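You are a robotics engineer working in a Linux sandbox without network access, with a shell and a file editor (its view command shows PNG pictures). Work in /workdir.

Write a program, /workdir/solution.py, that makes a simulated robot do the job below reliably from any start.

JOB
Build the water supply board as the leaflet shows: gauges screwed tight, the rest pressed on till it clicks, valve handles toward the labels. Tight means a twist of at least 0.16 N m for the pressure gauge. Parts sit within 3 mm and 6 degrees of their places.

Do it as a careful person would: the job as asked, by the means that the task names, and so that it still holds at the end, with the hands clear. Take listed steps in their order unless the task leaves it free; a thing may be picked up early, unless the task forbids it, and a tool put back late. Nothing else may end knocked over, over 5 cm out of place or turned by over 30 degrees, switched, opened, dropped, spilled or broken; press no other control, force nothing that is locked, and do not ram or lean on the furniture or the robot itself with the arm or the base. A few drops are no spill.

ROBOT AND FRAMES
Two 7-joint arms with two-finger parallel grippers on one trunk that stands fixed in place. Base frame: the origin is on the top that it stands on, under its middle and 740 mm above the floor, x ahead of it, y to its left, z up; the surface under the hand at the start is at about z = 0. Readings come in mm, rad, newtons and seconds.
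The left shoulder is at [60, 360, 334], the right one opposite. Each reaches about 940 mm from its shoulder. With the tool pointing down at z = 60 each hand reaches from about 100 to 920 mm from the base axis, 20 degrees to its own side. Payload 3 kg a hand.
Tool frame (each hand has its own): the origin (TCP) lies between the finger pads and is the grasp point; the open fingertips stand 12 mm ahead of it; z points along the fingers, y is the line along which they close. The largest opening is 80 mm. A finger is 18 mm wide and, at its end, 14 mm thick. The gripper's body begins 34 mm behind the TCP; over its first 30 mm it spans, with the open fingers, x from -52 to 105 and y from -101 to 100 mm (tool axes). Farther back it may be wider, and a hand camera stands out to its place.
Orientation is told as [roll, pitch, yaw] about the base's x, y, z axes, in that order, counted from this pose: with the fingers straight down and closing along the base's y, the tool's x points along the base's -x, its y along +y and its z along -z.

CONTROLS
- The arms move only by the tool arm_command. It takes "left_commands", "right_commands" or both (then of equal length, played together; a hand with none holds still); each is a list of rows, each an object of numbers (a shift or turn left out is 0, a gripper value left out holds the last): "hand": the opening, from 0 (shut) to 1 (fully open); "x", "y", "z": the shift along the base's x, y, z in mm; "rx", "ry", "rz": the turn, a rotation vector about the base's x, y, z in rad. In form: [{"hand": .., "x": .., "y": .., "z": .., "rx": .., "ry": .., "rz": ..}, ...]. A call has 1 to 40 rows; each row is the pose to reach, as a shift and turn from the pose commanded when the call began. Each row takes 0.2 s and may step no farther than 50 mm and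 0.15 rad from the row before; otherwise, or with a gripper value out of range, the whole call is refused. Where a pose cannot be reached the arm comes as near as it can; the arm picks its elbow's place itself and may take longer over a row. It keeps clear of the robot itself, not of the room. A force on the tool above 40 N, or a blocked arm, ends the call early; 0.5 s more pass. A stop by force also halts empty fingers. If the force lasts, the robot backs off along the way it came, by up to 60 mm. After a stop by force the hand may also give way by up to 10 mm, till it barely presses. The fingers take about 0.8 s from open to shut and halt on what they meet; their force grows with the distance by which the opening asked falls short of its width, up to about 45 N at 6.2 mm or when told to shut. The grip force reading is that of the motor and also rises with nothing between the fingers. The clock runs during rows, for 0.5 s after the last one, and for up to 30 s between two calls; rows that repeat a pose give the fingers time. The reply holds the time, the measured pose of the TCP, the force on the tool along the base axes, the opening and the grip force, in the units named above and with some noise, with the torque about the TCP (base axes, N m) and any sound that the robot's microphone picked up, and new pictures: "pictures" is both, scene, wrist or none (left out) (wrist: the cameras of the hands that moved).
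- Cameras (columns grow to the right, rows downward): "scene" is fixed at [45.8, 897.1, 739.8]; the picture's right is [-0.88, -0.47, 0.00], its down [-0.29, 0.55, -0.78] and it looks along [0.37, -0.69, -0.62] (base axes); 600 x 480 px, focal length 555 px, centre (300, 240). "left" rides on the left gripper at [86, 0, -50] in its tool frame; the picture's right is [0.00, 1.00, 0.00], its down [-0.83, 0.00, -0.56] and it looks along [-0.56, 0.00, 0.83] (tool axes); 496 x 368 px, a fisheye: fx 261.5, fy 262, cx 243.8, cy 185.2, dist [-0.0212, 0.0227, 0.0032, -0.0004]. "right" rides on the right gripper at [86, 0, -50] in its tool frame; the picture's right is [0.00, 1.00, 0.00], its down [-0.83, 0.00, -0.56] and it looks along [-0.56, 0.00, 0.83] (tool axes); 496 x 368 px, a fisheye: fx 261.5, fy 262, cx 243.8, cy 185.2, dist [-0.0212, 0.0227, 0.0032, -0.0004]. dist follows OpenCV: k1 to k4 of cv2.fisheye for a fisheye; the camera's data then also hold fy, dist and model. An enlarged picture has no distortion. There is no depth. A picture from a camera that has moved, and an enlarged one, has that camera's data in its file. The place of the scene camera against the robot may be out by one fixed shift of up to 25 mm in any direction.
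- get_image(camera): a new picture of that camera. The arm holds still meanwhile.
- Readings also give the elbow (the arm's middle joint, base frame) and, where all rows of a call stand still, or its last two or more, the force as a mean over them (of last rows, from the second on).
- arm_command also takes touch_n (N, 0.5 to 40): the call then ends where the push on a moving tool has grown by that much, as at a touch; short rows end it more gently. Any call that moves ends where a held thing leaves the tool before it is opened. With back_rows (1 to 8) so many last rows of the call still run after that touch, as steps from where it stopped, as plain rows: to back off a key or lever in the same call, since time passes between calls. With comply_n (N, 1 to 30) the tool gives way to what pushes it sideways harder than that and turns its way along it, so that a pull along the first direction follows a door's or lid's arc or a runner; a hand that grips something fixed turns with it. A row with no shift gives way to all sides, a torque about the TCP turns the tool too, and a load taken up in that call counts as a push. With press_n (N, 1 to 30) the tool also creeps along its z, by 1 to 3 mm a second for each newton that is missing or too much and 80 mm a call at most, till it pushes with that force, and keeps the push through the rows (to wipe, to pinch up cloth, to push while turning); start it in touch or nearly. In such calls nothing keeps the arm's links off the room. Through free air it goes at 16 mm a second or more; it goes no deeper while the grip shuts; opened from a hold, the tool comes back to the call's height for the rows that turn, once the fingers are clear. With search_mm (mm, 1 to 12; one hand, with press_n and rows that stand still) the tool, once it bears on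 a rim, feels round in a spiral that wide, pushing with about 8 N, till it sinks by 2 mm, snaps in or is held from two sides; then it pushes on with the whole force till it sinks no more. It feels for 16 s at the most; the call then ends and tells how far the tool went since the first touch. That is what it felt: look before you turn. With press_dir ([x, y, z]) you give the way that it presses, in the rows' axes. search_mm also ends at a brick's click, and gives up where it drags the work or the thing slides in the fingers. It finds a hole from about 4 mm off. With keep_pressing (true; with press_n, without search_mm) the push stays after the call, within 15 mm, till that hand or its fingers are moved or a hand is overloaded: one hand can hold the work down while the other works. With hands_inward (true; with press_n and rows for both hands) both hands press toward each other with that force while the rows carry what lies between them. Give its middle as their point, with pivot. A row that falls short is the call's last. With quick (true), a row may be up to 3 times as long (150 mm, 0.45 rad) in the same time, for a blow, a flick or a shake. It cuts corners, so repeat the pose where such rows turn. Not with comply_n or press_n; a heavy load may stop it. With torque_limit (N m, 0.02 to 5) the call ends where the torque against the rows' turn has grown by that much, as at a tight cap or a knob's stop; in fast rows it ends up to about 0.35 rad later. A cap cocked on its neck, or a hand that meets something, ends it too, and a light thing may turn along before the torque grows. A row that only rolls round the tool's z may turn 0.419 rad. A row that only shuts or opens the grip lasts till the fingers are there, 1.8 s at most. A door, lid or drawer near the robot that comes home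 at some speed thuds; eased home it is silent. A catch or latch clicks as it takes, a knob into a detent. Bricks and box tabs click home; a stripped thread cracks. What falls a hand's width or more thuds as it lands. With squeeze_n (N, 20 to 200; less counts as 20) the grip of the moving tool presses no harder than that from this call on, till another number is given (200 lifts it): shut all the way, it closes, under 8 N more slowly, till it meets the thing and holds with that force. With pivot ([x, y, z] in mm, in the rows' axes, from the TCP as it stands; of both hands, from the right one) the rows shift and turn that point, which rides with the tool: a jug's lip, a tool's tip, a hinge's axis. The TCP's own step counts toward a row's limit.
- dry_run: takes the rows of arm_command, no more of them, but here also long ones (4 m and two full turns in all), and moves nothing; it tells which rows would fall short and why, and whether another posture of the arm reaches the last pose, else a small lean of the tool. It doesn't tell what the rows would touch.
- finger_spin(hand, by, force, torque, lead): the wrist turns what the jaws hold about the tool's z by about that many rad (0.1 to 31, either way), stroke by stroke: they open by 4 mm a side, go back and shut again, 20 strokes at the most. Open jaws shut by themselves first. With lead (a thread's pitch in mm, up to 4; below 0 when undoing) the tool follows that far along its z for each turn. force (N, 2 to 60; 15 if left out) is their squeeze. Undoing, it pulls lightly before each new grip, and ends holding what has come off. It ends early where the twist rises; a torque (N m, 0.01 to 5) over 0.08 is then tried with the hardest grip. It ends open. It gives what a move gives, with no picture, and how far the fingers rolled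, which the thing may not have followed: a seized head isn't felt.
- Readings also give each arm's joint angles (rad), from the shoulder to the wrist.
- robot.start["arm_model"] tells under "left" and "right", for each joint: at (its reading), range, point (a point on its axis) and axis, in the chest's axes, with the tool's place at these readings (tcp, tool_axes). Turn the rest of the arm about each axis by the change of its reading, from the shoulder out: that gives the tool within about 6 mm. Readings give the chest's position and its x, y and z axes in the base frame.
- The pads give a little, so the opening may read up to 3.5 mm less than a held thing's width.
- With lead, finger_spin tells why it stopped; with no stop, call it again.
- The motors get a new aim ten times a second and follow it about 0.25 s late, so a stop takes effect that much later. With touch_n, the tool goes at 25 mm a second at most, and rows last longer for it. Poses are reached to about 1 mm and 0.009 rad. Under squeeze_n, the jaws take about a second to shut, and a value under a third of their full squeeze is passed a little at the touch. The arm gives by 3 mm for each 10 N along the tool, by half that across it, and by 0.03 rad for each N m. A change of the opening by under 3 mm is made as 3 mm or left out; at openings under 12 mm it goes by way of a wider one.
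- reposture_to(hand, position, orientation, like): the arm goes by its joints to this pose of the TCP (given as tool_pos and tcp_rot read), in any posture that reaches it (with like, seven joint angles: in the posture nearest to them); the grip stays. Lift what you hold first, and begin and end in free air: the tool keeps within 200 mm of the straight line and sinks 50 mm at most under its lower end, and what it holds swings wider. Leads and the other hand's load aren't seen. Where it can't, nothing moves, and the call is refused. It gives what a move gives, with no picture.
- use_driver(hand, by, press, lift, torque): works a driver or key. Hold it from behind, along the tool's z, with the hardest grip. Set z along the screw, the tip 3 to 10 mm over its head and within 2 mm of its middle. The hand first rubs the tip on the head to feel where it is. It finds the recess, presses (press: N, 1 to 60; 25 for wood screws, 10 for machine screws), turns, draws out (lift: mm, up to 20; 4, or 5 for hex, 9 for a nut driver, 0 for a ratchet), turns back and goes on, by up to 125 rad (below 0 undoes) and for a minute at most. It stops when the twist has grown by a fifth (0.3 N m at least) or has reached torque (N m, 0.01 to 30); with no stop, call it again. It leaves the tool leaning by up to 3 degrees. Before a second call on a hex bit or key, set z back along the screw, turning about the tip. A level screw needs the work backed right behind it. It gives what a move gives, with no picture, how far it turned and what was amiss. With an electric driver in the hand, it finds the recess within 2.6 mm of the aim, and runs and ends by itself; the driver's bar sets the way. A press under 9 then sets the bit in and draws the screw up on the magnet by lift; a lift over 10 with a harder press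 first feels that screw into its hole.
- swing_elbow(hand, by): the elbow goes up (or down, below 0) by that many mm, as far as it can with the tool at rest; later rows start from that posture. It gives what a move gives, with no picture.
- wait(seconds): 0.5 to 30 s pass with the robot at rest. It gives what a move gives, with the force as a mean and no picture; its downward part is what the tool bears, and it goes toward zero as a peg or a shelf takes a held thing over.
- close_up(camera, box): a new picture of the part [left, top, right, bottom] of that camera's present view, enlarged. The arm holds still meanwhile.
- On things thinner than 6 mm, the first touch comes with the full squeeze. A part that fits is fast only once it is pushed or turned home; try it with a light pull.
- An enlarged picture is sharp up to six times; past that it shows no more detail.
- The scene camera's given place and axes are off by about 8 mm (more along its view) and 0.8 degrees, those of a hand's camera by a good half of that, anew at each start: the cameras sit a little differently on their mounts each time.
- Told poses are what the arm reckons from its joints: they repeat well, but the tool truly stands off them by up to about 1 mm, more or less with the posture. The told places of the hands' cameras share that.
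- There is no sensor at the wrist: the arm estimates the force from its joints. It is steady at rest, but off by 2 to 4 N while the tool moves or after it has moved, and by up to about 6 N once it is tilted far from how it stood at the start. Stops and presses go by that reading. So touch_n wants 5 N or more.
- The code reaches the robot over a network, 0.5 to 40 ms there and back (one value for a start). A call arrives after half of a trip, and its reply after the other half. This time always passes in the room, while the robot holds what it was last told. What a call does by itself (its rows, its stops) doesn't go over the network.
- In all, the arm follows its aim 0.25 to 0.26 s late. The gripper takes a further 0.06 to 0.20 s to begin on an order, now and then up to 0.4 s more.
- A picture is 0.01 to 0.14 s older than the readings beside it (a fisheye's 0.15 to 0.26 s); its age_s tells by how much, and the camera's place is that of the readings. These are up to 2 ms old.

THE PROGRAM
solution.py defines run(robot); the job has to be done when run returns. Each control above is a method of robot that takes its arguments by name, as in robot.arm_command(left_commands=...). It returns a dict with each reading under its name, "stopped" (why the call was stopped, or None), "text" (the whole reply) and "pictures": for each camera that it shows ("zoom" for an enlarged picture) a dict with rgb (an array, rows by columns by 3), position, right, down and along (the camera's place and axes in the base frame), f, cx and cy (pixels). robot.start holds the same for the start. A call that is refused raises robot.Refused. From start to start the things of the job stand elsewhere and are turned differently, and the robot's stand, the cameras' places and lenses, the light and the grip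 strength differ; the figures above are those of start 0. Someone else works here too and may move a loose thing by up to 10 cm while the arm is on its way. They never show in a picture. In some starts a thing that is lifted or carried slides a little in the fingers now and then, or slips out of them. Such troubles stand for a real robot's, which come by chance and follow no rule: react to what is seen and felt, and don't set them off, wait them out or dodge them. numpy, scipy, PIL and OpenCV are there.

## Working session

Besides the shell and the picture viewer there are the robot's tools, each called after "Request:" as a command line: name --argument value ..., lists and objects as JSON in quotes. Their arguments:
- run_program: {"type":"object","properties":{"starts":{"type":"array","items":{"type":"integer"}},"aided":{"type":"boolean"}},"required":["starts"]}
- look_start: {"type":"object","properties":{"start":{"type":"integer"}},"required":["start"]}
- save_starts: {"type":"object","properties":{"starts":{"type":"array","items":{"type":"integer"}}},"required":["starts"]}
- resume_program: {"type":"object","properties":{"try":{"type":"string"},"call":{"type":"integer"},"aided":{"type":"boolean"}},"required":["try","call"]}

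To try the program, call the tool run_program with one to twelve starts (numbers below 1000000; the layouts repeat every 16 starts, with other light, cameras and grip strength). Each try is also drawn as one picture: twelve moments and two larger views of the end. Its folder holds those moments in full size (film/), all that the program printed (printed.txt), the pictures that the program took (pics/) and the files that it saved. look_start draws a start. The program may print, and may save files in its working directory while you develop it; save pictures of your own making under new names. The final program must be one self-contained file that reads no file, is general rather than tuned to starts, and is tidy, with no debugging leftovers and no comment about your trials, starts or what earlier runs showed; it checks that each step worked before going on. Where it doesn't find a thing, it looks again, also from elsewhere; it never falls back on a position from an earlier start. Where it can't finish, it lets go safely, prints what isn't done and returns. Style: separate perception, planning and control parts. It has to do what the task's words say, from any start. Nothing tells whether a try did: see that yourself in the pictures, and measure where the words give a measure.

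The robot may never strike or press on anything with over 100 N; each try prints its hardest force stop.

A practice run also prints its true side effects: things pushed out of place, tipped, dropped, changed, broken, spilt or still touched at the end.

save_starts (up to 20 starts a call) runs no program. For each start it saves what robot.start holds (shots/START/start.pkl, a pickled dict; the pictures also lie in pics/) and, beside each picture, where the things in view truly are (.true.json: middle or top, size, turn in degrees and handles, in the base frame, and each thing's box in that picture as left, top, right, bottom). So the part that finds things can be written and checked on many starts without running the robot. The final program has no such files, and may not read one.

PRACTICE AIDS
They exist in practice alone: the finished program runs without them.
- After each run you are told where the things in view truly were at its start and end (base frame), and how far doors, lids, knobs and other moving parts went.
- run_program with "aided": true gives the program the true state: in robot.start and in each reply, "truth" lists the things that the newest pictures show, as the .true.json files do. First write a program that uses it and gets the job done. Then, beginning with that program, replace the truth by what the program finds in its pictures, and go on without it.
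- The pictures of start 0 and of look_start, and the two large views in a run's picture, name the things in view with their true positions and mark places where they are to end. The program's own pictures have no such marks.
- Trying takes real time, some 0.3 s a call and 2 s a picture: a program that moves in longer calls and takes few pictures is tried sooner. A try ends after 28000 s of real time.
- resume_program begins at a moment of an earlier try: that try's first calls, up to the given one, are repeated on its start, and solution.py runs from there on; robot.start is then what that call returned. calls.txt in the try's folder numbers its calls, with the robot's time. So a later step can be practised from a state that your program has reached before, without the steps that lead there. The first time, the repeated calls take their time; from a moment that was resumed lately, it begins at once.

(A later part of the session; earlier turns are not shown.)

```bash
cd /workdir; cp -r src my/src_v7; bash dev/mk.sh; cat src/00_head.py src/10_geometry.py src/20_models.py
```

```text
2627 solution.py
"""Builds the water supply board: headers into their clips, then end stops and gauges, then valves.

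Lengths are in mm, angles in rad and poses are 4 x 4 matrices in the base frame.
The file runs from the general to the particular: geometry, models, perception, planning, control, job.
"""
import copy
import itertools
from dataclasses import dataclass, field, replace
from functools import lru_cache

import cv2
import numpy as np
from scipy.sparse.csgraph import dijkstra
from scipy.spatial.transform import Rotation


# ======================================================================================================
# Geometry
# ======================================================================================================

EX, EY, UP = np.eye(3)
DEG = np.pi / 180


def unit(v):
    v = np.asarray(v, float)
    return v / (np.linalg.norm(v, axis=-1, keepdims=True) + 1e-12)


def pose(position=(0, 0, 0), axes=None):
    T = np.eye(4)
    T[:3, 3] = position
    if axes is not None:
        T[:3, :3] = axes
    return T


def shift(x=0.0, y=0.0, z=0.0):
    return pose((x, y, z))


def turn(axis, angle):
    return pose(axes=Rotation.from_rotvec(np.asarray(axis, float) * angle).as_matrix())


def nudge(six):
    """The pose of a shift and a rotation vector."""
    return pose(six[:3], Rotation.from_rotvec(six[3:6]).as_matrix())


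def axes_from(z, x):
    """Axes with this z, and with x as near as can be to the given one."""
    z = unit(z)
    x = unit(x - z * np.dot(x, z))
    return np.stack([x, np.cross(z, x), z], 1)


def inverse(T):
    return pose(-T[:3, :3].T @ T[:3, 3], T[:3, :3].T)


def carry(T, points):
    """Points moved by a pose, or by each pose of a stack."""
    points = np.asarray(points, float)
    if points.ndim == 1:
        return T[..., :3, :3] @ points + T[..., :3, 3]
    return points @ np.swapaxes(T[..., :3, :3], -1, -2) + T[..., None, :3, 3]


def heading(direction):
    return np.arctan2(direction[1], direction[0])


def angle_between(a, b):
    return np.arccos(np.clip(unit(a) @ unit(b), -1, 1))


def difference(A, B):
    """The shift and the rotation vector, in base axes, that lead from pose A to pose B."""
    return B[:3, 3] - A[:3, 3], Rotation.from_matrix(B[:3, :3] @ A[:3, :3].T).as_rotvec()


def roll_pitch_yaw(T):
    yaw = heading(T[:3, 0])
    R = turn(UP, -yaw) @ T
    return np.array([np.arctan2(-R[1, 2], R[1, 1]), np.arctan2(-R[2, 0], R[0, 0]), yaw])


def ramp(value, low, high):
    return np.clip((value - low) / (high - low), 0, 1)


@dataclass
class Solid:
    """A convex piece: its corners give its outline, a box or a cylinder round it gives its bulk."""
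    colour: str
    corners: np.ndarray
    frame: np.ndarray
    half: np.ndarray
    is_round: bool

    def moved(self, T):
        return Solid(self.colour, carry(T, self.corners), T @ self.frame, self.half, self.is_round)

    def skin(self, spacing):
        """Points spread over the surface of the bulk."""
        ticks = [np.linspace(-h, h, int(np.ceil(2 * h / spacing)) + 1) for h in self.half]
        grid = np.stack(np.meshgrid(*ticks), -1).reshape(-1, 3)
        grid = grid[np.isclose(np.abs(grid), self.half).any(1)]
        if self.is_round:
            grid[:, :2] = unit(grid[:, :2]) * np.abs(grid[:, :2]).max(1, keepdims=True)
        return carry(self.frame, grid)


def block(colour, x, y, z):
    """A box given by its extent along each axis."""
    low, high = np.array([x, y, z], float).T
    return Solid(colour, np.array(list(itertools.product(x, y, z)), float), pose((low + high) / 2),
                 (high - low) / 2, False)


def lathe(colour, *profile, sides=24):
    """A solid of revolution about z, given by (z, radius) pairs."""
    angles = (np.arange(sides) + 0.5) * 2 * np.pi / sides
    corners = np.array([(r * np.cos(a), r * np.sin(a), z) for z, r in profile for a in angles])
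    heights, radii = np.array(profile, float).T
    half = np.array([radii.max(), radii.max(), np.ptp(heights) / 2])
    return Solid(colour, corners, shift(z=heights.min() + half[2]), half, True)


class Body:
    """A union of solids."""

    def __init__(self, solids):
        self.solids = list(solids)
        self.frames = np.array([s.frame for s in self.solids]).reshape(-1, 4, 4)
        self.halves = np.array([s.half for s in self.solids]).reshape(-1, 3)
        self.is_round = np.array([s.is_round for s in self.solids], bool)
        self.centres = self.frames[:, :3, 3]

    def __add__(self, other):
        return Body(self.solids + other.solids)

    def moved(self, T):
        return Body(s.moved(T) for s in self.solids)

    def grown(self, border):
        return Body(replace(s, half=s.half + border) for s in self.solids)

    def near(self, point, reach):
        gaps = np.linalg.norm(self.centres - point, axis=1) - np.linalg.norm(self.halves, axis=1)
        return Body(itertools.compress(self.solids, gaps < reach))

    def corners(self):
        return np.concatenate([s.corners for s in self.solids])

    def skin(self, spacing):
        return np.concatenate([s.skin(spacing) for s in self.solids])

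    def distance(self, points, reach=60.0):
        """The signed distance from each point to the bulk; exact up to reach."""
        flat = np.ascontiguousarray(points.reshape(-1, 3).T, np.float32)
        nearest = np.full(flat.shape[1], reach, np.float32)
        extents = np.einsum('kij,kj->ki', np.abs(self.frames[:, :3, :3]), self.halves) + reach
        low, high = (self.centres - extents).astype(np.float32), (self.centres + extents).astype(np.float32)
        for k in np.flatnonzero(((high > flat.min(1, initial=np.inf)) & (low < flat.max(1, initial=-np.inf))).all(1)):
            close = np.flatnonzero(((flat > low[k, :, None]) & (flat < high[k, :, None])).all(0))
            if len(close):
                axes = self.frames[k, :3, :3].T.astype(np.float32)
                x, y, z = np.abs(axes @ (flat[:, close] - self.centres[k, :, None].astype(np.float32)))
                hx, hy, hz = self.halves[k].astype(np.float32)
                gaps = np.array((np.hypot(x, y) - hx, z - hz) if self.is_round[k] else (x - hx, y - hy, z - hz))
                gap = np.sqrt((np.maximum(gaps, 0) ** 2).sum(0)) + np.minimum(gaps.max(0), 0)
                nearest[close] = np.minimum(nearest[close], gap)
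        return nearest.reshape(points.shape[:-1])

    def blocks(self, eye, points):
        """Whether the box round any solid lies between the eye and each point."""
        flat = points.reshape(-1, 3)
        rays = (flat - eye).astype(np.float32)
        hidden = np.zeros(len(flat), bool)
        for frame, half in zip(self.frames, self.halves):
            start = carry(inverse(frame), eye)
            if (np.abs(start) > half).any():
                steps = frame[:3, :3].T.astype(np.float32) @ rays.T + np.float32(1e-6)
                a, b = (((side * half - start).astype(np.float32)[:, None] / steps) for side in (-1, 1))
                entry, leave = np.minimum(a, b).max(0), np.maximum(a, b).min(0)
                hidden |= (entry < leave) & (entry < 1) & (entry > 0)
        return hidden.reshape(points.shape[:-1])


NOTHING = Body([])


# ======================================================================================================
# Models: the parts, the workplace and the robot
# ======================================================================================================

# A fitting's frame has its origin in the mouth (a gauge's: the end of the thread) and z along its axis.
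# A valve's handle stands out along x. A header's frame has its origin under its middle, z along the
# stubs and y toward the coloured end, like the board's.
STUB_Y = (48, -12, -72, -132)
PORT_Y = 118
STUB_TOP, PORT_TOP = 64, 46
ROW_X = {'blue': -56, 'red': 56}
VALVE_STUBS = {'red': (0, 2), 'blue': (0, 2, 3)}
BOARD_TOP, CLIP_FLOOR = 18, 30
GAUGE_PITCH, GAUGE_TORQUE, GAUGE_TURNS = 1.4, 0.3, 12.0
ALONG_X, ALONG_Y = turn(EY, np.pi / 2), turn(EX, -np.pi / 2)


def bar(colour, start, end):
    """A length of a header's octagonal bar."""
    radius = 14 / np.cos(np.pi / 8)
    return lathe(colour, (start, radius), (end, radius), sides=8).moved(shift(z=14) @ ALONG_Y)


def header_body(colour):
    cuts = (-172, -102, -42, 18, 83, 148)
    solids = [bar('brass', a, b) for a, b in zip(cuts, cuts[1:])] + [bar(colour, 148, 172)]
    solids += [block(colour, (-4, 4), (y - 10, y + 10), (28, 28.2)) for y in (83, 18, -42, -102)]
    solids.append(lathe('brass', (28, 11), (PORT_TOP, 11)).moved(shift(y=PORT_Y)))
    for y in STUB_Y:
        solids.append(lathe('brass', (28, 11.2), (34, 11.2), sides=6).moved(shift(y=y) @ turn(UP, np.pi / 6)))
        solids.append(lathe('copper', (34, 8), (62.5, 8), (STUB_TOP, 6.7)).moved(shift(y=y)))
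    return Body(solids)


SOCKET = [lathe('bore', (-0.1, 8), (0, 8)), lathe('grey', (0, 11.1), (2.4, 11.1)),
          lathe('brass', (2.4, 11.4), (3, 12), (22, 12))]


def valve_body(colour):
    return Body(SOCKET + [lathe('brass', (22, 12), (29, 13.2), (35, 13.5), (41, 13), (46, 11)),
                          lathe('brass', (46, 10.8), (63.4, 10.8)),
                          lathe('brass', (63.4, 5.9), (78, 5.9)),
                          lathe('brass', (13, 4), (21, 4), sides=12).moved(shift(z=35) @ ALONG_X),
                          block(colour, (21.3, 29.3), (-18.3, 18.3), (29.7, 40.5))])


STOP_BODY = Body(SOCKET + [lathe('brass', (22, 12.3), (26, 12.2), (31, 8.3))])
GAUGE_BODY = Body([lathe('brass', (0, 6.4), (13, 6.4)),
                   lathe('brass', (13, 7.6), (21, 7.6)),
                   lathe('black', (21, 23), (22, 24), (43, 24), (44, 23)),
                   lathe('white', (44, 21.8), (44.1, 21.8))])


def all_round(count, *orientations):
    return [turn(UP, yaw) @ R for R in orientations for yaw in np.arange(count) * 2 * np.pi / count]


@dataclass(eq=False)
class Kind:
    """A kind of part.

    colours says how much each colour counts in recognising it; a match must reach least_score by its colours
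    and least_certainty by its outline. rests are the ways it comes to lie and leans the turns that may come
    on top. upright is the point and width of the hold from above by which it is fitted. The other ways to hold
    it are (point, width, merit): grips close across its axis and pinches along it.
    """
    name: str
    body: Body
    colours: dict
    least_score: float
    least_certainty: float
    rests: list
    leans: list
    upright: tuple
    grips: list
    pinches: list
    is_round: bool = False

    def __post_init__(self):
        corners = self.body.corners()
        self.middle = (corners.min(0) + corners.max(0)) / 2
        self.radius = np.linalg.norm(corners - self.middle, axis=1).max()
        self.height = corners[:, 2].max()
        skin = self.body.skin(12)
        self.samples = skin[np.unique(np.round(skin / 16), axis=0, return_index=True)[1]]


def stretch(width, *heights, merit=0.0):
    """Ways to hold a part on its axis, each a little worse than the one before."""
    return [((0, 0, z), width, merit - 0.25 * rank) for rank, z in enumerate(heights)]


STANDING, HEAD_DOWN = np.eye(4), turn(EY, np.pi)
HEADERS = {colour: Kind(f'{colour} header', header_body(colour), {'brass': 1, 'copper': 1, colour: 2}, 350, 0.3,
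                        all_round(72, STANDING), [turn(EY, roll * DEG) for roll in (0, 45, -45, 91, -91)],
                        ((0, STUB_Y[1], 50.5), 16), [((0, STUB_Y[1], 50.5), 16, 0.0)], [])
           for colour in ROW_X}
VALVES = {colour: Kind(f'{colour} valve', valve_body(colour), {'brass': 1, colour: 3}, 140, 0.38,
                       all_round(24, *[turn(EY, 94 * DEG) @ turn(UP, side * 104 * DEG) for side in (1, -1)])
                       + all_round(12, STANDING),
                       [turn(EX, end + lean) for end in (0, np.pi) for lean in (0, 0.3, -0.3)],
                       ((0, 0, 58), 24), stretch(24, 14, 10, 6, 55, 59) + stretch(11.6, 76, merit=-1.25),
                       [((26, y, 35), 12, -3.0) for y in (-10, 10)])
          for colour in ROW_X}
STOP = Kind('end stop', STOP_BODY, {'brass': 1, 'bore': 1}, 15, 0.45,
            all_round(12, ALONG_X, turn(EY, 130 * DEG)) + [STANDING, HEAD_DOWN], [],
            ((0, 0, 24), 24), stretch(24, 7, 11, 15) + stretch(24, 21, 3, merit=-3),
            stretch(31, 15.5, merit=-3), is_round=True)
GAUGE = Kind('gauge', GAUGE_BODY, {'black': 1, 'white': 1, 'brass': 2}, 100, 0.38,
             all_round(12, ALONG_X, turn(EY, 50 * DEG)) + [STANDING, HEAD_DOWN], [],
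             ((0, 0, 35), 48), stretch(48, 27, 23, 32) + stretch(48, 40, merit=-4) + stretch(13, 6, merit=-6),
             stretch(44, 22, merit=-3), is_round=True)
FITTINGS = (*VALVES.values(), GAUGE, STOP)
KINDS_OF_PART = (*HEADERS.values(), *FITTINGS)


@dataclass(eq=False)
class Part:
    kind: Kind
    pose: np.ndarray
    certainty: float = 1.0

    @property
    def body(self):
        return self.kind.body.moved(self.pose)

    @property
    def centre(self):
        return carry(self.pose, self.kind.middle)


@dataclass(eq=False)
class Place:
    """Where a part belongs: its row, and its pose and the top of what it goes on, in that row's header."""
    name: str
    kind: Kind
    row: str
    seat: np.ndarray
    rim: float


def stub_place(kind, row, k):
    return Place(f'{kind.name} on stub {k + 1} of the {row} header', kind, row,
                 shift(0, STUB_Y[k], 42.5) @ turn(UP, np.pi), STUB_TOP)


def gauge_place(row):
    return Place(f'gauge on the {row} header', GAUGE, row, shift(0, PORT_Y, 37), PORT_TOP)


# The leaflet's steps, in its order. The row next to the leaflet comes last, which keeps the gap between them open.
STEPS = ([Place(f'{row} header', HEADERS[row], row, np.eye(4), 20) for row in ROW_X],
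         [place for row in ROW_X
          for place in (*(stub_place(STOP, row, k) for k in range(4) if k not in VALVE_STUBS[row]), gauge_place(row))],
         [stub_place(VALVES[row], row, k) for row in ROW_X for k in VALVE_STUBS[row]])
PLACES = sum(STEPS, [])
HEADER_PLACES = {place.row: place for place in STEPS[0]}


def label(colour, x, y, length):
    return block(colour, (x - 9, x + 9), (y - length / 2, y + length / 2), (BOARD_TOP + 0.4, BOARD_TOP + 0.5))


BOARD_LABELS = Body([label(colour if k in VALVE_STUBS[colour] else 'paper', x - 42, y, 46)
                     for colour, x in ROW_X.items() for k, y in enumerate(STUB_Y)]
                    + [label(colour, x - 36, 145, 60) for colour, x in ROW_X.items()])
BOARD_BASE = Body([block('wood', (-115, 115), (-205, 205), (0, BOARD_TOP))]
                  + [block(colour, (x - 20.5, x + 20.5), (y - 8, y + 8), (BOARD_TOP, 50))
                     for colour, x in ROW_X.items() for y in (83, -102)]
                  + [block('grey', (x - 16, x + 16), (y - 4, y + 4), (BOARD_TOP, 48))
                     for x in ROW_X.values() for y in (176.4, -176.4)])
PEGBOARD_TOP = 9
PEGBOARD_PLATE = Body([block('wood', (-133, 133), (-100, 100), (0, PEGBOARD_TOP))])
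PEGBOARD = PEGBOARD_PLATE + Body(
    lathe('wood', (PEGBOARD_TOP, radius), (21, radius), sides=12).moved(shift(x, y))
    for x, radius, ys in ((-99, 7, (-66, 0, 66)), (-33, 7, (0, 66)), (33, 7, (-66, 0, 66)), (99, 16, (-66, 66)))
    for y in ys)

# The bench in the board's frame: the leaflet on its plinth, with room for how it may stand on it.
BENCH_LOW, BENCH_HIGH = np.array([-390, -620]), np.array([460, 620])
BENCH_TOP = Body([block('', (-390, 460), (-620, 620), (-40, 0))])
LEAFLET = Body([block('grey', (208, 415), (-225, 225), (0, 62))]
               + [block('grey', (-10, 110), (-228, 228), (0, 300)).moved(shift(221, 0, 62) @ turn(EY, 27 * DEG))])
NEXT_BENCH = Body([block('grey', (520, 1200), (-1000, 1000), (0, 400))])


FINGERTIP = 12
OPEN_PADS = Body(block('black', (-8.8, 8.8), ys, (-4.6, 10.2)) for ys in ((-49.7, -40.3), (40.3, 49.7)))


def hand_body(opening):
    """The hand in the tool frame, the four solids of its fingers first."""
    solids = []
    for side in (1, -1):
        def across(a, b):
            return sorted((side * (opening / 2 + a), side * (opening / 2 + b)))
        solids += [block('grey', (-9, 9), across(0, 15), (-7, 12)), block('grey', (-11, 11), across(9, 26), (-34, -7))]
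    return Body(solids + [block('grey', (-18, 18), (-101, 101), (-50, -34)),
                          block('grey', (-31, 31), (-102, 102), (-110, -50)),
                          block('grey', (-52, -24), (-19, 19), (-78, -38)),
                          block('grey', (66, 105), (-17, 17), (-84, -43)),
                          block('grey', (28, 90), (-17, 17), (-104, -72))])


# Each arm in Craig's convention, its joint ranges, and balls (x, y, z, radius) that cover each link.
HANDS = ('left', 'right')
SIDE = {'left': 1, 'right': -1}
OTHER = {'left': 'right', 'right': 'left'}
LINK_LENGTH = (0, 0, 0, 82.5, -82.5, 0, 88)
LINK_OFFSET = (334, 0, 316, 0, 384, 0, 0)
LINK_TWIST = np.array([0, -90, 90, 90, -90, 90, 90]) * DEG
JOINT_ZERO = np.array([0, 0, 0, 0, 0, np.pi, 0])
JOINT_LOW = np.array([-2.862, -1.727, -2.862, 0.105, -2.862, -0.575, -3.647])
JOINT_HIGH = np.array([2.862, 1.727, 2.862, 3.036, 2.862, 3.124, 2.076])
JOINT_SLACK = np.array([0.08, 0.08, 0.08, 0.13, 0.08, 0.08, 0.08])
FLANGE_TO_TOOL = shift(z=207.3) @ turn(UP, np.pi)
LINK_BALLS = {
    2: [(0, 0, 65, 65), (0, 0, -65, 65), (0, -90, 0, 65), (0, -160, 0, 62)],
    3: [(0, 0, -80, 62), (30, 0, -30, 62), (82, 50, 0, 62), (82, -50, 0, 62)],
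    4: [(-50, 45, 0, 62), (-82, 95, 0, 62)],
    5: [(0, 0, -220, 62), (0, 0, -165, 70), (0, 70, -110, 45), (0, -70, -110, 45), (0, 80, -55, 45),
        (0, -80, -55, 45), (0, 70, 0, 60), (0, -70, 0, 60)],
    6: [(0, 0, 0, 60), (88, 35, 0, 58), (88, -15, 0, 58)],
    7: [(0, 0, 70, 52), (0, 55, 72, 38), (0, -55, 72, 38)],
    8: [(0, y, z, radius) for y in (-80, -40, 0, 40, 80) for z, radius in ((-82, 42), (-52, 30))]
       + [(-38, 0, -58, 28), (86, 0, -62, 30), (55, 0, -88, 28)]
       + [(0, y, -6, 24) for y in (-48, -16, 16, 48)]}
MAST = Body([block('grey', (-110, 48), (-32, 32), (0, 1000)), lathe('grey', (0, 50), (40, 50))])
ARM_FOOT = Body([lathe('grey', (0, 74), (70, 74)), lathe('grey', (70, 64), (280, 64)),
                 lathe('grey', (200, 80), (395, 80)), block('grey', (-160, 20), (-95, 95), (0, 25)),
                 block('grey', (-160, 0), (-75, 75), (25, 130))])
```

```bash
cd /workdir; cat src/60_job.py | head -330
```

```text
# ======================================================================================================
# The job
# ======================================================================================================

class Crew:
    """The two arms at the bench: one works while the other keeps out of the way."""

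    def __init__(self, robot):
        self.rig = Rig(robot)
        self.arms, self.bench = self.rig.arms, None

    def space(self, arm):
        other = self.arms[OTHER[arm.hand]]
        if self.bench is None:
            return Space(arm.hand, None, NOTHING, other.joints, floor=360)
        obstacles = self.bench.obstacles() + (other.part.body if other.load else NOTHING)
        space = Space(arm.hand, self.bench, obstacles, other.joints)
        return space.carrying(arm.load, arm.grasp) if arm.load else space

    def travel(self, arm, posture):
        return arm.travel(self.space(arm), posture)

    def park(self, arm):
        while joint_distance(arm.joints, PARKED) > 0.2 and not self.travel(arm, PARKED):
            if not arm.step_back():
                raise Setback(f'the {arm.hand} arm found no way to its rest')
        arm.trail.clear()

    def rest(self):
        for arm in self.arms.values():
            self.park(arm)

    def use(self, hand):
        self.park(self.arms[OTHER[hand]])
        return self.arms[hand]

    def can_start(self, arm, way):
        """Brings an arm to the start of a way. Returns whether it is there and can follow the way."""
        return self.travel(arm, way.posture) and arm.can_follow(way.poses[1:])

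    def come_down(self, arm, ways):
        """Brings an arm over the end of the first way that it can follow. Returns that end, or None."""
        for way in itertools.islice(ways, 6):
            if self.can_start(arm, way):
                arm.way = way
                arm.move(way.poses[1])
                return way.poses[2]
        return None


class Scout:
    """Looks about, and keeps what is known of the bench up to date."""

    def __init__(self, crew):
        self.crew, self.pitches = crew, itertools.cycle((210, 210, 170))

    @property
    def bench(self):
        return self.crew.bench

    def scenery(self):
        return self.bench.furniture() if self.bench else NOTHING

    def aim(self, arm, points, distance, earlier=(), blockers=NOTHING, **limits):
        """Brings the arm's camera to where it sees the points. Returns whether it could."""
        other = self.crew.arms[OTHER[arm.hand]]
        blockers += self.scenery() + TRUNK + arm_body(other.hand, other.joints)
        posture = plan_look(self.crew.space(arm), arm.joints, points, distance, blockers,
                            [view.eye for view in earlier], **limits)
        arm.open(80)
        return posture is not None and self.crew.travel(arm, posture)

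    def get_bearings(self):
        """Finds the board, and learns from its labels how the cameras really sit."""
        for arm in self.crew.arms.values():
            arm.rise_to(max(430, arm.pose[2, 3]))
        for hand, (x, y) in itertools.product(HANDS, ((330, 0), (400, 200), (400, -200))):
            arm = self.crew.use(hand)
            if not self.aim(arm, np.array([(x, y, 0.0)]), 530, elevations=(72, 86)):
                continue
            board = find_board(arm.picture())
            if board is None:
                continue
            self.crew.bench = Bench(board)
            views = [view for hand in HANDS for view in self.view_labels(self.crew.use(hand))]
            self.bench.board, scores = calibrate(board, views)
            if np.median(scores) > 0.6:
                return
            self.crew.bench = None
        raise Setback('the board was not found')

    def view_labels(self, arm):
        side, views = SIDE[arm.hand], []
        for y, distance, azimuth in ((0, 400, 180), (110, 210, 180), (-100, 210, 180), (-100, 210, 270),
                                     (0, 400, 270), (110, 210, 90), (0, 380, 90), (0, 210, 30)):
            centre = carry(self.bench.board, (-40, side * y, BOARD_TOP))
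            if self.aim(arm, centre[None], distance, azimuths=[side * azimuth + k for k in (0, -20, 20)]):
                views.append(arm.close_up(centre, 0.68 * distance))
        return views

    def search(self, near=None):
        """Looks for the parts that are missing: near a point first, then all over the bench."""
        for around in ([] if near is None else [near]) + [None]:
            if any(map(self.bench.missing, KINDS_OF_PART)):
                self.survey(around)

    def survey(self, around):
        """Looks over the bench, or over all near a point, square by square and from two sides."""
        bench, pitch = self.bench, next(self.pitches)
        tiles = [Tile(centre + BOARD_TOP * UP, pitch / 2, bench.furniture() + TRUNK)
                 for centre in bench.grid(pitch, pitch / 2) if around is None or np.abs(centre - around)[:2].max() < 250]
        for hand in HANDS:
            for tile in sorted(tiles, key=lambda tile: -SIDE[hand] * tile.centre[1]):
                for _ in range(3 if SIDE[hand] * tile.centre[1] > -60 else 0):
                    if tile.is_seen() or not self.aim(self.crew.use(hand), tile.unseen(), 2 * pitch, tile.views,
                                                      elevations=(62, 78)):
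                        break
                    arm = self.crew.arms[hand]
                    sight = arm.sight(self.scenery())
                    for other in tiles:
                        if other is tile or other.gains_by(sight):
                            other.add(arm.close_up(other.centre, other.half + 60, self.scenery()))
        self.interpret([tile for tile in tiles if tile.views], around is None)

    def interpret(self, tiles, is_whole):
        """Brings the list of loose parts up to date from the tiles of a survey."""
        if not tiles:
            return
        bench = self.bench
        bench.loose = [part for part in bench.loose
                       if not (part.kind in FITTINGS and any(tile.holds(part.centre) for tile in tiles))]
        views = [view for tile in tiles for view in tile.views]
        centres = np.array([tile.centre for tile in tiles])
        middle = (centres.min(0) + centres.max(0)) / 2
        overview = Patch(middle, np.abs(centres - middle).max() + 200, 5, views, bench.things()).merge()
        if is_whole:
            found = find_pegboard(overview, views, BOARD_BASE.moved(bench.board) + bench.furniture())
            bench.pegboard = NOTHING if found is None else PEGBOARD.moved(found)
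        bench.loose += find_parts(overview, views, bench.things(), filter(bench.missing, HEADERS.values()))
        for tile in tiles:
            bench.loose += tile.parts(views, bench.things(), FITTINGS)

    def examine(self, part, hand):
        """Looks at a loose part and its neighbours from close by. Returns the part as it is now known."""
        bench, kind = self.bench, part.kind
        tile = Tile(part.centre, kind.radius + 45, NOTHING)
        standing = sum((other.body for other in bench.fitted.values()), NOTHING)
        for hand, distance in itertools.product((hand, OTHER[hand]), (210, 210, 310)):
            if len(tile.views) < 2:
                arm = self.crew.use(hand)
                if self.aim(arm, carry(part.pose, kind.samples), distance + kind.radius, tile.views, standing):
                    tile.add(arm.close_up(tile.centre, tile.half + 45, self.scenery()))
        if not tile.views:
            return part
        kinds = FITTINGS if kind in FITTINGS else [kind]
        bench.loose = [other for other in bench.loose if not (other.kind in kinds and tile.holds(other.centre))]
        found = tile.parts(tile.views, bench.things(), kinds)
        bench.loose += found
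        alike = [other for other in found if other.kind is kind]
        if not alike:
            raise Setback(f'the {kind.name} is no longer where it was', part.centre)
        return min(alike, key=lambda other: np.linalg.norm(other.centre - part.centre))

    def recheck(self, arm, part):
        """Takes a last look at a loose part from just over it."""
        view = arm.close_up(part.centre, part.kind.radius + 15, self.scenery())
        T, score = fit_pose(part.kind.body, part.pose, [view], self.bench.things([part]).near(part.centre, 200),
                            (3, 3, 0.3, 0.001, 0.001, 0.1), (4, 3, 2, 1.2))
        if score < 0.25:
            raise Setback(f'the {part.kind.name} has moved', part.centre)
        part.pose = T

    def check_grip(self, arm, *helpers):
        """Sees how the part really lies in a hand. Returns that hand's view of it, and whether that is sure."""
        part = arm.part
        views = [each.close_up(part.centre, part.kind.radius + 25) for each in (arm, *helpers)]
        T, score = fit_held(part, arm.pose, views, self.bench.things().near(part.centre, 100))
        if score > SURE_HOLD:
            arm.grasp = replace(arm.grasp, local=inverse(T) @ arm.pose)
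        return views[0], score > SURE_HOLD

    def sight_seat(self, arm, place):
        """The pose that the held part is to get, as the hand's camera sees it from just over the place."""
        view, is_sure = self.check_grip(arm)
        if not is_sure:
            raise Setback(f'the {place.kind.name} sits badly in the {arm.hand} hand')
        seat = find_seat(self.bench, place, view, arm.part.body)
        return seat @ turn(UP, heading((inverse(seat) @ arm.part.pose)[:3, 0])) if place.kind.is_round else seat

    def inspect(self, arm, place):
        """The pose of a place as the hand's camera sees it, and that of the part on it or None."""
        part = self.bench.fitted[place]
        view = arm.close_up(part.centre, part.kind.radius + 25)
        seat = find_seat(self.bench, place, view)
        return seat, find_seated(part.kind, seat, view, self.bench.things([part]).near(part.centre, 200))


class Handler:
    """Picks parts up, passes them from hand to hand and puts them down."""

    def __init__(self, crew, scout):
        self.crew, self.scout, self.bench, self.tried = crew, scout, crew.bench, []

    def picks(self, part, finals=None):
        """Ways to pick a part up: those first that haven't been tried."""
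        spare = []
        for pick in plan_picks(self.bench, part, self.bench.obstacles([part]), finals):
            times = sum(map(pick.resembles, self.tried))
            if times == 0:
                yield pick
            elif times == 1:
                spare.append(pick)
        yield from spare

    def fetch(self, place):
        """Gets a part for the place into a hand, held so that it can be fitted. Returns that arm."""
        finals = seating_grasps(self.bench, place)
        for _ in range(5):
            part = self.scout.examine(*self.choose(place.kind, finals))
            arm = self.pick_up(self.picks(part, finals))
            if arm:
                return arm if arm.grasp.upright else self.hand_over(arm, finals[OTHER[arm.hand]])
            self.make_room(part)
        raise Setback(f'no {place.kind.name} could be gripped')

    def choose(self, kind, finals):
        """The part to take next, and the hand to look at it with. Those near the board go while there is room."""
        finished = self.bench.finished()

        def rank(part):
            failures = sum(np.linalg.norm(pick.part.centre - part.centre) < 25 for pick in self.tried)
            return failures, finished.distance(part.centre, 2000)

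        parts = sorted((part for part in self.bench.loose if part.kind is kind), key=rank)
        if not parts:
            raise Setback(f'no {kind.name} was found')
        for part in parts:
            for pick in self.picks(part, finals):
                return part, pick.hand
        part = next(filter(self.first_to_move, parts), parts[0])
        return part, nearer_hand(part.centre)

    def pick_up(self, picks):
        """Lifts a part in the first of these ways that an arm can follow. Returns that arm, or None."""
        for pick in itertools.islice(picks, 6):
            self.tried.append(pick)
            arm, part = self.crew.use(pick.hand), pick.part
            arm.open(pick.grasp.opening)
            if self.crew.come_down(arm, [pick.way]) is not None:
                self.scout.recheck(arm, part)
                arm.move(above(pick.grasp.tool(part), 38))
                arm.take(part, pick.grasp)
                self.bench.loose.remove(part)
                arm.leave()
                if pick.grasp.skew:
                    self.scout.check_grip(arm)
                return arm
        return None

    def hand_over(self, giver, finals):
        """Passes the part to the other hand, which takes it from above. Returns that arm."""
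        crew, taker = self.crew, self.crew.arms[OTHER[giver.hand]]
        taker.open(finals[0].opening)
        meetings = plan_meetings(self.bench, giver.hand, giver.load, giver.grasp, finals, giver.joints)
        for meeting in itertools.islice(meetings, 8):
            if crew.can_start(giver, meeting.giving) and crew.can_start(taker, meeting.taking):
                break
            crew.park(taker)
        else:
            raise Setback('the hands found no way to meet')
        grasp, stand_off = meeting.grasp, taker.pose
        try:
            taker.move(taker.pose @ shift(z=20))
            _, is_sure = self.scout.check_grip(giver, taker)
            if not (is_sure and taking_grasps([grasp], giver.grasp, 0.3)):
                raise Setback(f'the {giver.load.name} has shifted too far to be passed on')
            taker.move(giver.part.pose @ grasp.local @ shift(z=-38))
            taker.take(giver.part, grasp)
        except Setback:
            taker.move(taker.pose @ shift(z=-min(40.0, taker.short_of(stand_off))), stand_off)
            raise
        try:
            giver.open(giver.grasp.opening)
        finally:
            giver.move(giver.pose @ STAND_OFF)
        crew.park(giver)
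        return taker

    def put_down(self, arm):
        """Lays the held part on a free spot from where it can be taken well."""
        bench, kind = self.bench, arm.load
        self.crew.use(arm.hand)
        self.scout.check_grip(arm)
        finals = seating_grasps(bench, next(p for p in PLACES if p.kind is kind and p not in bench.fitted))
        for rest in resting_poses(kind, arm.grasp):
            ways = plan_put_downs(bench, self.crew.space(arm), kind, arm.grasp, rest, arm.pose[:3, 3], finals)
            T = self.crew.come_down(arm, ways)
            if T is not None:
                break
        else:
            raise Setback(f'there was no room to put the {kind.name} down')
        if arm.feel(shift(z=-8) @ T) > 13:
            arm.feel(shift(z=-8) @ T, 12)
        bench.loose.append(arm.part)
        arm.open(arm.grasp.opening)
        arm.leave()

    def first_to_move(self, part):
        """The part itself if it can be gripped; else the nearest neighbour that can, unless that is no use."""
        if not any(plan_picks(self.bench, part, self.bench.obstacles(self.bench.loose))):
            return None
        near = [other for other in self.bench.loose if other.body.distance(part.centre, 200) < 130]
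        near.sort(key=lambda other: np.linalg.norm(other.centre - part.centre))
        return next((other for other in near if any(self.picks(other))), None)

    def make_room(self, part):
        """Moves a part that can't be taken as it lies to a free spot, or else one of its neighbours."""
        first = self.first_to_move(part)
        arm = first and self.pick_up(self.picks(part if first is part else self.examined(first)))
        if not arm:
            raise Setback(f'the {part.kind.name} could not be gripped', part.centre)
        self.put_down(arm)

    def examined(self, part):
        return self.scout.examine(part, nearer_hand(part.centre))

    def clear_board(self):
        """Moves aside the fittings that would be in the way, or out of reach, once the board is full."""
```

```bash
cd /workdir; cat src/60_job.py | tail -n +331; cat dev/hooks.py
```

```text
        for _ in range(10):
            part = next((part for part in self.bench.loose
                         if gets_shut_in(self.bench, part) and self.first_to_move(part)), None)
            if part is None:
                return
            part = self.examined(part)
            if gets_shut_in(self.bench, part):
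                self.make_room(part)


class Fitter:
    """Fits the parts, and makes good what goes wrong."""

    def __init__(self, crew, scout):
        self.crew, self.scout, self.bench = crew, scout, crew.bench
        self.handler, self.fast, self.done = Handler(crew, scout), set(), set()
        self.old_clicks, self.turned = 0, {}

    def build(self):
        for place in PLACES:
            if place.kind not in FITTINGS or HEADER_PLACES[place.row] in self.done:
                self.persist(self.handler.clear_board, 4)
                self.persist(lambda: self.fit(place), 8)

    def persist(self, task, attempts):
        """Tries a task again after each setback, once the hands are free and all parts are accounted for."""
        trouble = None
        for _ in range(attempts):
            try:
                self.free_hands()
                if trouble:
                    self.scout.search(trouble.where)
                return task()
            except Setback as setback:
                print(f'Setback: {setback}.')
                trouble = setback

    def free_hands(self):
        for arm in self.crew.arms.values():
            arm.leave()
        for arm in self.crew.arms.values():
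            if arm.load:
                self.handler.put_down(arm)

    def has_clicked(self):
        return self.crew.rig.clicks > self.old_clicks

    def fit(self, place):
        """Puts a part on its place, unless one is there, and works on it till it is fast and seen to be right.

        A valve no longer turns once it has clicked, so it is set straight before it is pushed home.
        """
        arm = self.come_back(place) if place in self.bench.fitted else self.put_on(place)
        for attempt in range(6):
            seat, found = self.scout.inspect(arm, place)
            askew = 0.0 if found is None else difference(seat, found)[1][2]
            if place.kind is not GAUGE and self.has_clicked():
                self.fast.add(place)
            if place in self.fast:
                if abs(askew) < 7 * DEG:
                    self.done.add(place)
                return arm.leave()
            if found is None:
                del self.bench.fitted[place]
                raise Setback(f'the {place.name} did not stay in its place', seat[:3, 3])
            if place.kind is GAUGE:
                self.screw_in(arm, place, found)
            elif place.kind in VALVES.values() and abs(askew) > (2 + attempt / 2) * DEG:
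                self.straighten(arm, place, found, askew)
            else:
                self.push_home(arm, place, found)
            arm.rise_to(arm.way.poses[1][2, 3])
        raise Setback(f'the {place.name} is not yet as it should be')

    def come_over(self, arm, grasp, place):
        ways = plan_seatings(self.bench, self.crew.space(arm), grasp, place, arm.joints)
        return self.crew.come_down(arm, sorted(ways, key=lambda way: way.cost)) is not None

    def come_back(self, place):
        """Brings an empty hand over a part that is on its place. Returns that arm."""
        for hand, grasps in seating_grasps(self.bench, place).items():
            if grasps:
                arm = self.crew.use(hand)
                arm.grasp = max(grasps, key=lambda grasp: grasp.merit)
                arm.open(arm.grasp.opening)
                if self.come_over(arm, arm.grasp, place):
                    return arm
        raise Setback(f'no arm could get back to the {place.name}')

    def put_on(self, place):
        """Fetches a part and sets it on its place, pressing all but a valve as far as the grip allows.

        Returns the arm, which has let go and stands over the part.
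        """
        arm = self.handler.fetch(place)
        if not self.come_over(arm, arm.grasp, place):
            raise Setback(f'the {arm.hand} arm could not bring the {place.name} to its place')
        self.old_clicks = self.crew.rig.clicks
        try:
            self.set_on(arm, place)
            if not (self.has_clicked() or place.kind in VALVES.values()):
                arm.press(8 if place.kind is GAUGE else 22, 2)
            arm.ease()
            arm.open(arm.grasp.opening)
        finally:
            if not arm.load:
                self.bench.fitted[place] = Part(place.kind, self.bench.seat(place))
        arm.rise_to(arm.way.poses[1][2, 3])
        return arm

    def set_on(self, arm, place):
        for _ in range(3):
            T = self.line_up(arm, place)
            if self.enter_port(arm, T) if place.kind is GAUGE else self.slide_on(arm, place, T):
                return
            arm.rise_to(T[2, 3] + 45)
        raise Setback(f'the {place.name} would not go on')

    def line_up(self, arm, place):
        """Brings the held part just over its place. Returns the tool pose at which it will be home."""
        for _ in range(3):
            T = self.scout.sight_seat(arm, place) @ arm.grasp.local
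            move, rotation = difference(above(T), arm.pose)
            arm.move(above(T))
            if np.linalg.norm(move) < 3 and np.linalg.norm(rotation) < 2 * DEG:
                break
        return T

    def slide_on(self, arm, place, T):
        """Lowers the held part toward the tool pose T. Returns whether it went well past the rim."""
        rim = T[2, 3] + place.rim - place.seat[2, 3]
        arm.move(shift(z=rim + 8 - T[2, 3]) @ T)
        arm.feel(shift(z=-2) @ T)
        if arm.pose[2, 3] > rim - 7:
            arm.press(12, 1, search_mm=5)
            arm.ease()
        return arm.pose[2, 3] < rim - 7 or self.has_clicked()

    def enter_port(self, arm, T):
        """Touches a port's rim with the held gauge, and then lowers it in. Returns whether it went below the rim."""
        beside = T @ shift(y=5)
        arm.move(shift(z=16) @ beside)
        arm.feel(beside)
        rim = arm.pose[2, 3]
        arm.rise_to(rim + 3)
        arm.move(shift(z=rim + 3 - T[2, 3]) @ T)
        arm.feel(T)
        if arm.pose[2, 3] > rim - 2:
            arm.press(10, 1, search_mm=5)
            arm.ease()
        return arm.pose[2, 3] < rim - 2

    def push_home(self, arm, place, T):
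        """Presses on the part at this pose with the fingertips, harder each time, till it clicks."""
        kind = place.kind
        top = pose(carry(T, (*kind.upright[0][:2], kind.height)), arm.pose[:3, :3]) @ shift(z=-FINGERTIP)
        arm.move(shift(z=10) @ top)
        arm.shut()
        arm.feel(shift(z=-3) @ top)
        for depth in (0, 3, 5, 7, 9):
            if not self.has_clicked():
                arm.press(30, 2)
                if depth:
                    arm.shove(depth)
                arm.ease()
        arm.move(shift(z=10) @ top)
        arm.open(arm.grasp.opening)

    def grip_on_place(self, arm, place, T):
        """Grips the part that stands at this pose from straight above."""
        part = Part(place.kind, T)
        tool = pose(carry(T, arm.grasp.point), axes_from(-UP, arm.pose[:3, 0]))
        arm.move(shift(z=30) @ tool)
        arm.take(part, replace(arm.grasp, local=inverse(T) @ tool, width=place.kind.upright[1]))
        arm.load = None

    def straighten(self, arm, place, T, askew):
        """Turns back a valve that stands askew at this pose."""
        self.grip_on_place(arm, place, T)
        arm.twist(-askew, 0.4)
        arm.open(arm.grasp.opening)

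    def screw_in(self, arm, place, T):
        """Screws a gauge that stands in its port tight. One that binds too early is taken out again."""
        self.grip_on_place(arm, place, T)
        arm.press(8, 1.6)
        turned, is_tight = arm.screw(30, GAUGE_TORQUE)
        self.turned[place] = self.turned.get(place, 0) + turned
        if is_tight and self.turned[place] > GAUGE_TURNS:
            self.fast.add(place)
        elif is_tight:
            arm.screw(-self.turned.pop(place) - 2 * np.pi, 2 * GAUGE_TORQUE)
            arm.shut()
            arm.load = GAUGE
            del self.bench.fitted[place]
            raise Setback(f'the {place.name} bound before it was home')
        arm.open(arm.grasp.opening)


def run(robot):
    done = set()
    crew = Crew(robot)
    try:
        scout = Scout(crew)
        scout.get_bearings()
        scout.search()
        fitter = Fitter(crew, scout)
        done = fitter.done
        fitter.build()
        fitter.persist(crew.rest, 3)
        for arm in crew.arms.values():
            if arm.load:
                arm.let_go()
    except Setback as setback:
        print(f'Gave up: {setback}.')
    left = [place.name for place in PLACES if place not in done]
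    print(f'Not done: {", ".join(left)}.' if left else 'The water supply board is built.')


# ---- development hooks ----
import pickle as _pk, time as _tm, functools as _ft, traceback as _tb
np.set_printoptions(precision=1,suppress=True,linewidth=200)
_LOG=[]; _CALLS=[]; _FITS=[]; _T0=_tm.time(); _S={'t':0,'n':0,'truth':None,'depth':0}
_F=open('log.txt','w')
_KINDS={'hot ball valve':VALVES['red'],'cold ball valve':VALVES['blue'],'brass end stop':STOP,'pressure gauge':GAUGE,'hot water header':HEADERS['red'],'cold water header':HEADERS['blue']}
def _say(*a): print('%4d %5.0f %5.0f'%(_S['n'],_S['t'],_tm.time()-_T0),' '*_S['depth'],*a,file=_F,flush=True)
_print=print
def print(*a,**k):
    if 'file' not in k: _say('PRINT',*a)
    _print(*a,**k)
_call=Rig.call
def _logged(self,control,**a):
    class R:
        Refused=self.robot.Refused
    robot=self.robot
    def f(**a):
        try: r=getattr(robot,control)(**a)
        except robot.Refused as e:
            _CALLS.append((_S['n'],control,a,None)); _say('[refused]',control,str(e)[:200],np.round(a.get('like',[]),2).tolist()); raise
        _S['n']+=1; _CALLS.append((_S['n'],control,a,{k:v for k,v in r.items() if k not in('pictures','text','truth')}))
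        _S['t']=r.get('time_s',_S['t'])
        if control in('get_image','close_up'):
            pic=list(r['pictures'].values())[0]; _S['truth']=r.get('truth')
            _LOG.append(dict(pic=pic,cam=a['camera'],tag=control,n=_S['n'],state={k:v for k,v in {**self.readings,**r}.items() if k.startswith(('left_','right_'))},truth=r.get('truth')))
            pic['index']=len(_LOG)-1
        else:
            odd=[f'{k}: {str(v)[:130]}' for k,v in r.items() if 'short' in k or 'reach' in k or k=='heard' or (k=='stopped' and v)]
            if control=='finger_spin' or 'search_mm' in a: odd.append(' | '.join(l for l in r['text'].split('\n') if not l.startswith(('left_','right_','chest','time')))[:400])
            if odd: _say('[%s]'%control,*odd)
        return r
    setattr(R,control,staticmethod(f)); self.robot=R
    try: return _call(self,control,**a)
    finally: self.robot=robot
Rig.call=_logged
_vinit=View.__init__
def _vi(self,picture,*a,**k):
    _vinit(self,picture,*a,**k); self.index=picture.get('index')
View.__init__=_vi
def _tilt(T): return angle_between(T[:3,2],UP)/DEG
def _vs_truth(p):
    ts=[t for t in _S['truth'] or [] if _KINDS.get(t['name']) is p.kind]
    if not ts: return ''
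    t=min(ts,key=lambda t:np.linalg.norm(p.centre-t['centre']))
    return f"err{p.centre-t['centre']} tilt {_tilt(p.pose):.0f}/{t['tilt']}"+(f" turn {t.get('yaw')}" if p.kind in VALVES.values() and t['tilt']<20 else '')
def _d(x):
    if isinstance(x,Part): return f'<{x.kind.name} {x.centre.round().astype(int).tolist()} t{_tilt(x.pose):.0f}>'
    if isinstance(x,Arm): return x.hand
    if isinstance(x,(Place,Kind)): return x.name
    if isinstance(x,Grasp): return f"{'UP' if x.upright else 'side'} w{x.width:.0f}+{x.spare:.0f} at{x.local[:3,3]} m{x.merit:.1f}"+(' SKEW' if x.skew else '')
    if isinstance(x,np.ndarray): return str(x[:3,3])+f't{min(_tilt(x),180-_tilt(x)):.0f}' if x.shape==(4,4) else str(x) if x.size<8 else ''
    if isinstance(x,(float,np.floating)): return f'{x:.2f}'
    if isinstance(x,tuple): return '('+' '.join(map(_d,x))+')'
    if isinstance(x,list) and x and isinstance(x[0],float): return str(np.array(x))
    if isinstance(x,(str,int,bool,np.bool_)) or x is None: return str(x)
    return ''
def _trace(cls,name,after=None,enter=True):
    f=getattr(cls,name)
    @_ft.wraps(f)
    def g(self,*a,**k):
        head=' '.join(filter(None,[name,_d(self),*map(_d,a),*[f'{n}={_d(v)}' for n,v in k.items()]]))
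        if enter: _say(head)
        _S['depth']+=1
        try: r=f(self,*a,**k)
        except Setback as e:
            _S['depth']-=1
            if not hasattr(e,'told'): e.told=True; _say(head,'!!',e)
            raise
        _S['depth']-=1
        if after or not enter: _say('=' if enter else head+' =',_d(r),after(self,r,*a) if after else '')
        return r
    setattr(cls,name,g)
def _state(arm,*a): return f"at {arm.pose[:3,3]} F{arm.reading('force')} w{arm.opening:.1f}"
for _n in ('take','feel','press','shove','ease','screw','shut','twist','let_go'): _trace(Arm,_n,_state,False)
for _n in ('fetch','pick_up','hand_over','put_down','make_room','clear_board'): _trace(Handler,_n)
for _n in ('fit','set_on','push_home','screw_in','straighten','come_back'): _trace(Fitter,_n)
_trace(Scout,'get_bearings',lambda s,r:f'{s.bench.board[:3,3]} {heading(s.bench.board[:3,0])/DEG:.2f}')
_trace(Scout,'survey',lambda s,r,*a:' '.join(map(_d,s.bench.loose)))
_trace(Scout,'examine',lambda s,r,*a:_vs_truth(r)+f' c{r.certainty:.2f}')
_trace(Scout,'recheck',lambda s,r,arm,p:_vs_truth(p)+' '+_S['fit'],False)
_trace(Scout,'check_grip',lambda s,r,arm,*a:_d(arm.grasp)+' '+_vs_truth(arm.part)+' '+_S['fit'],False)
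_trace(Scout,'sight_seat',lambda s,r,arm,pl:f"off{(r-s.bench.seat(pl))[:3,3]} "+_S['fit'],False)
_trace(Scout,'inspect',lambda s,r,arm,pl:_vs_truth(Part(pl.kind,r[0]))+('' if r[1] is None else ' askew %.1f high %.1f #%d'%(difference(*r)[1][2]/DEG,difference(*r)[0][2],len(_FITS))),False)
_swing=Arm.swing
def _sw(self,a,b):
    r=_swing(self,a,b)
    if not r and _CALLS[-1][3] is not None: _say('swing left its line',self.hand,self.joints,a,b)
    return r
Arm.swing=_sw
_travel=Arm.travel
def _tr(self,space,goal):
    r=_travel(self,space,goal)
    if not r: _say('travel failed',self.hand,self.joints,goal)
    return r
Arm.travel=_tr
_fit_pose=fit_pose
def fit_pose(body,T,views,others,spread,*a,**k):
    import sys
    r=_fit_pose(body,T,views,others,spread,*a,**k); who=sys._getframe(1).f_code.co_name
    who="inspect" if who=="find_seated" else who
    if who in("recheck","find_seat","inspect"): _note(who,body,T,views,others,r)
    return r
_fit_held=fit_held
def fit_held(part,tool,views,others,*a,**k):
    r=_fit_held(part,tool,views,others,*a,**k); _note('held',part.kind.body,part.pose,views,others,r,tool=tool); return r
def _plain(b): return [(s.colour,s.corners,s.frame,s.half,s.is_round) for s in b.solids]
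def _note(who,body,T,views,others,r,**more):
    c=body.centres.mean(0); rot=difference(T,r[0])[1]/DEG
    _S['fit']=f'#{len(_FITS)} s{r[1]:.2f} d{carry(r[0],c)-carry(T,c)} r{rot}'
    _FITS.append(dict(who=who,body=_plain(body),T=T,T1=r[0],score=r[1],others=_plain(others),views=[(v.index,v.calibration.offset.copy(),v.calibration.cast,_plain(v.cover)) for v in views],**more))
_interpret=Scout.interpret
def _int(self,tiles,*a):
    _SURVEYS.append(dict(board=self.bench.board,tiles=[(t.centre,[v.index for v in t.views]) for t in tiles],cal={h:(x.calibration.offset,x.calibration.cast) for h,x in self.crew.arms.items()}))
    return _interpret(self,tiles,*a)
_SURVEYS=[]; Scout.interpret=_int
_fit=Fitter.fit
def _snap(self,place):
    b=self.bench
    _SNAPS.append(dict(n=_S['n'],place=PLACES.index(place),board=b.board,peg=_plain(b.pegboard),loose=[(p.kind.name,p.pose) for p in b.loose],fitted={PLACES.index(k):p.pose for k,p in b.fitted.items()},done=[PLACES.index(p) for p in self.done],cal={h:(x.calibration.offset,x.calibration.cast) for h,x in self.crew.arms.items()}))
    _pk.dump(_SNAPS,open('snaps.pkl','wb'))
    return _fit(self,place)
_SNAPS=[]; Fitter.fit=_snap
_run=run
def run(robot):
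    try: _run(robot)
    except Exception: _say(_tb.format_exc()); raise
    finally:
        for e in _LOG: e['pic']=dict(e['pic'],rgb=cv2.imencode('.png',np.ascontiguousarray(e['pic']['rgb']))[1])
        _pk.dump(dict(log=_LOG,calls=_CALLS,fits=_FITS,surveys=_SURVEYS),open('job.pkl','wb'))
```

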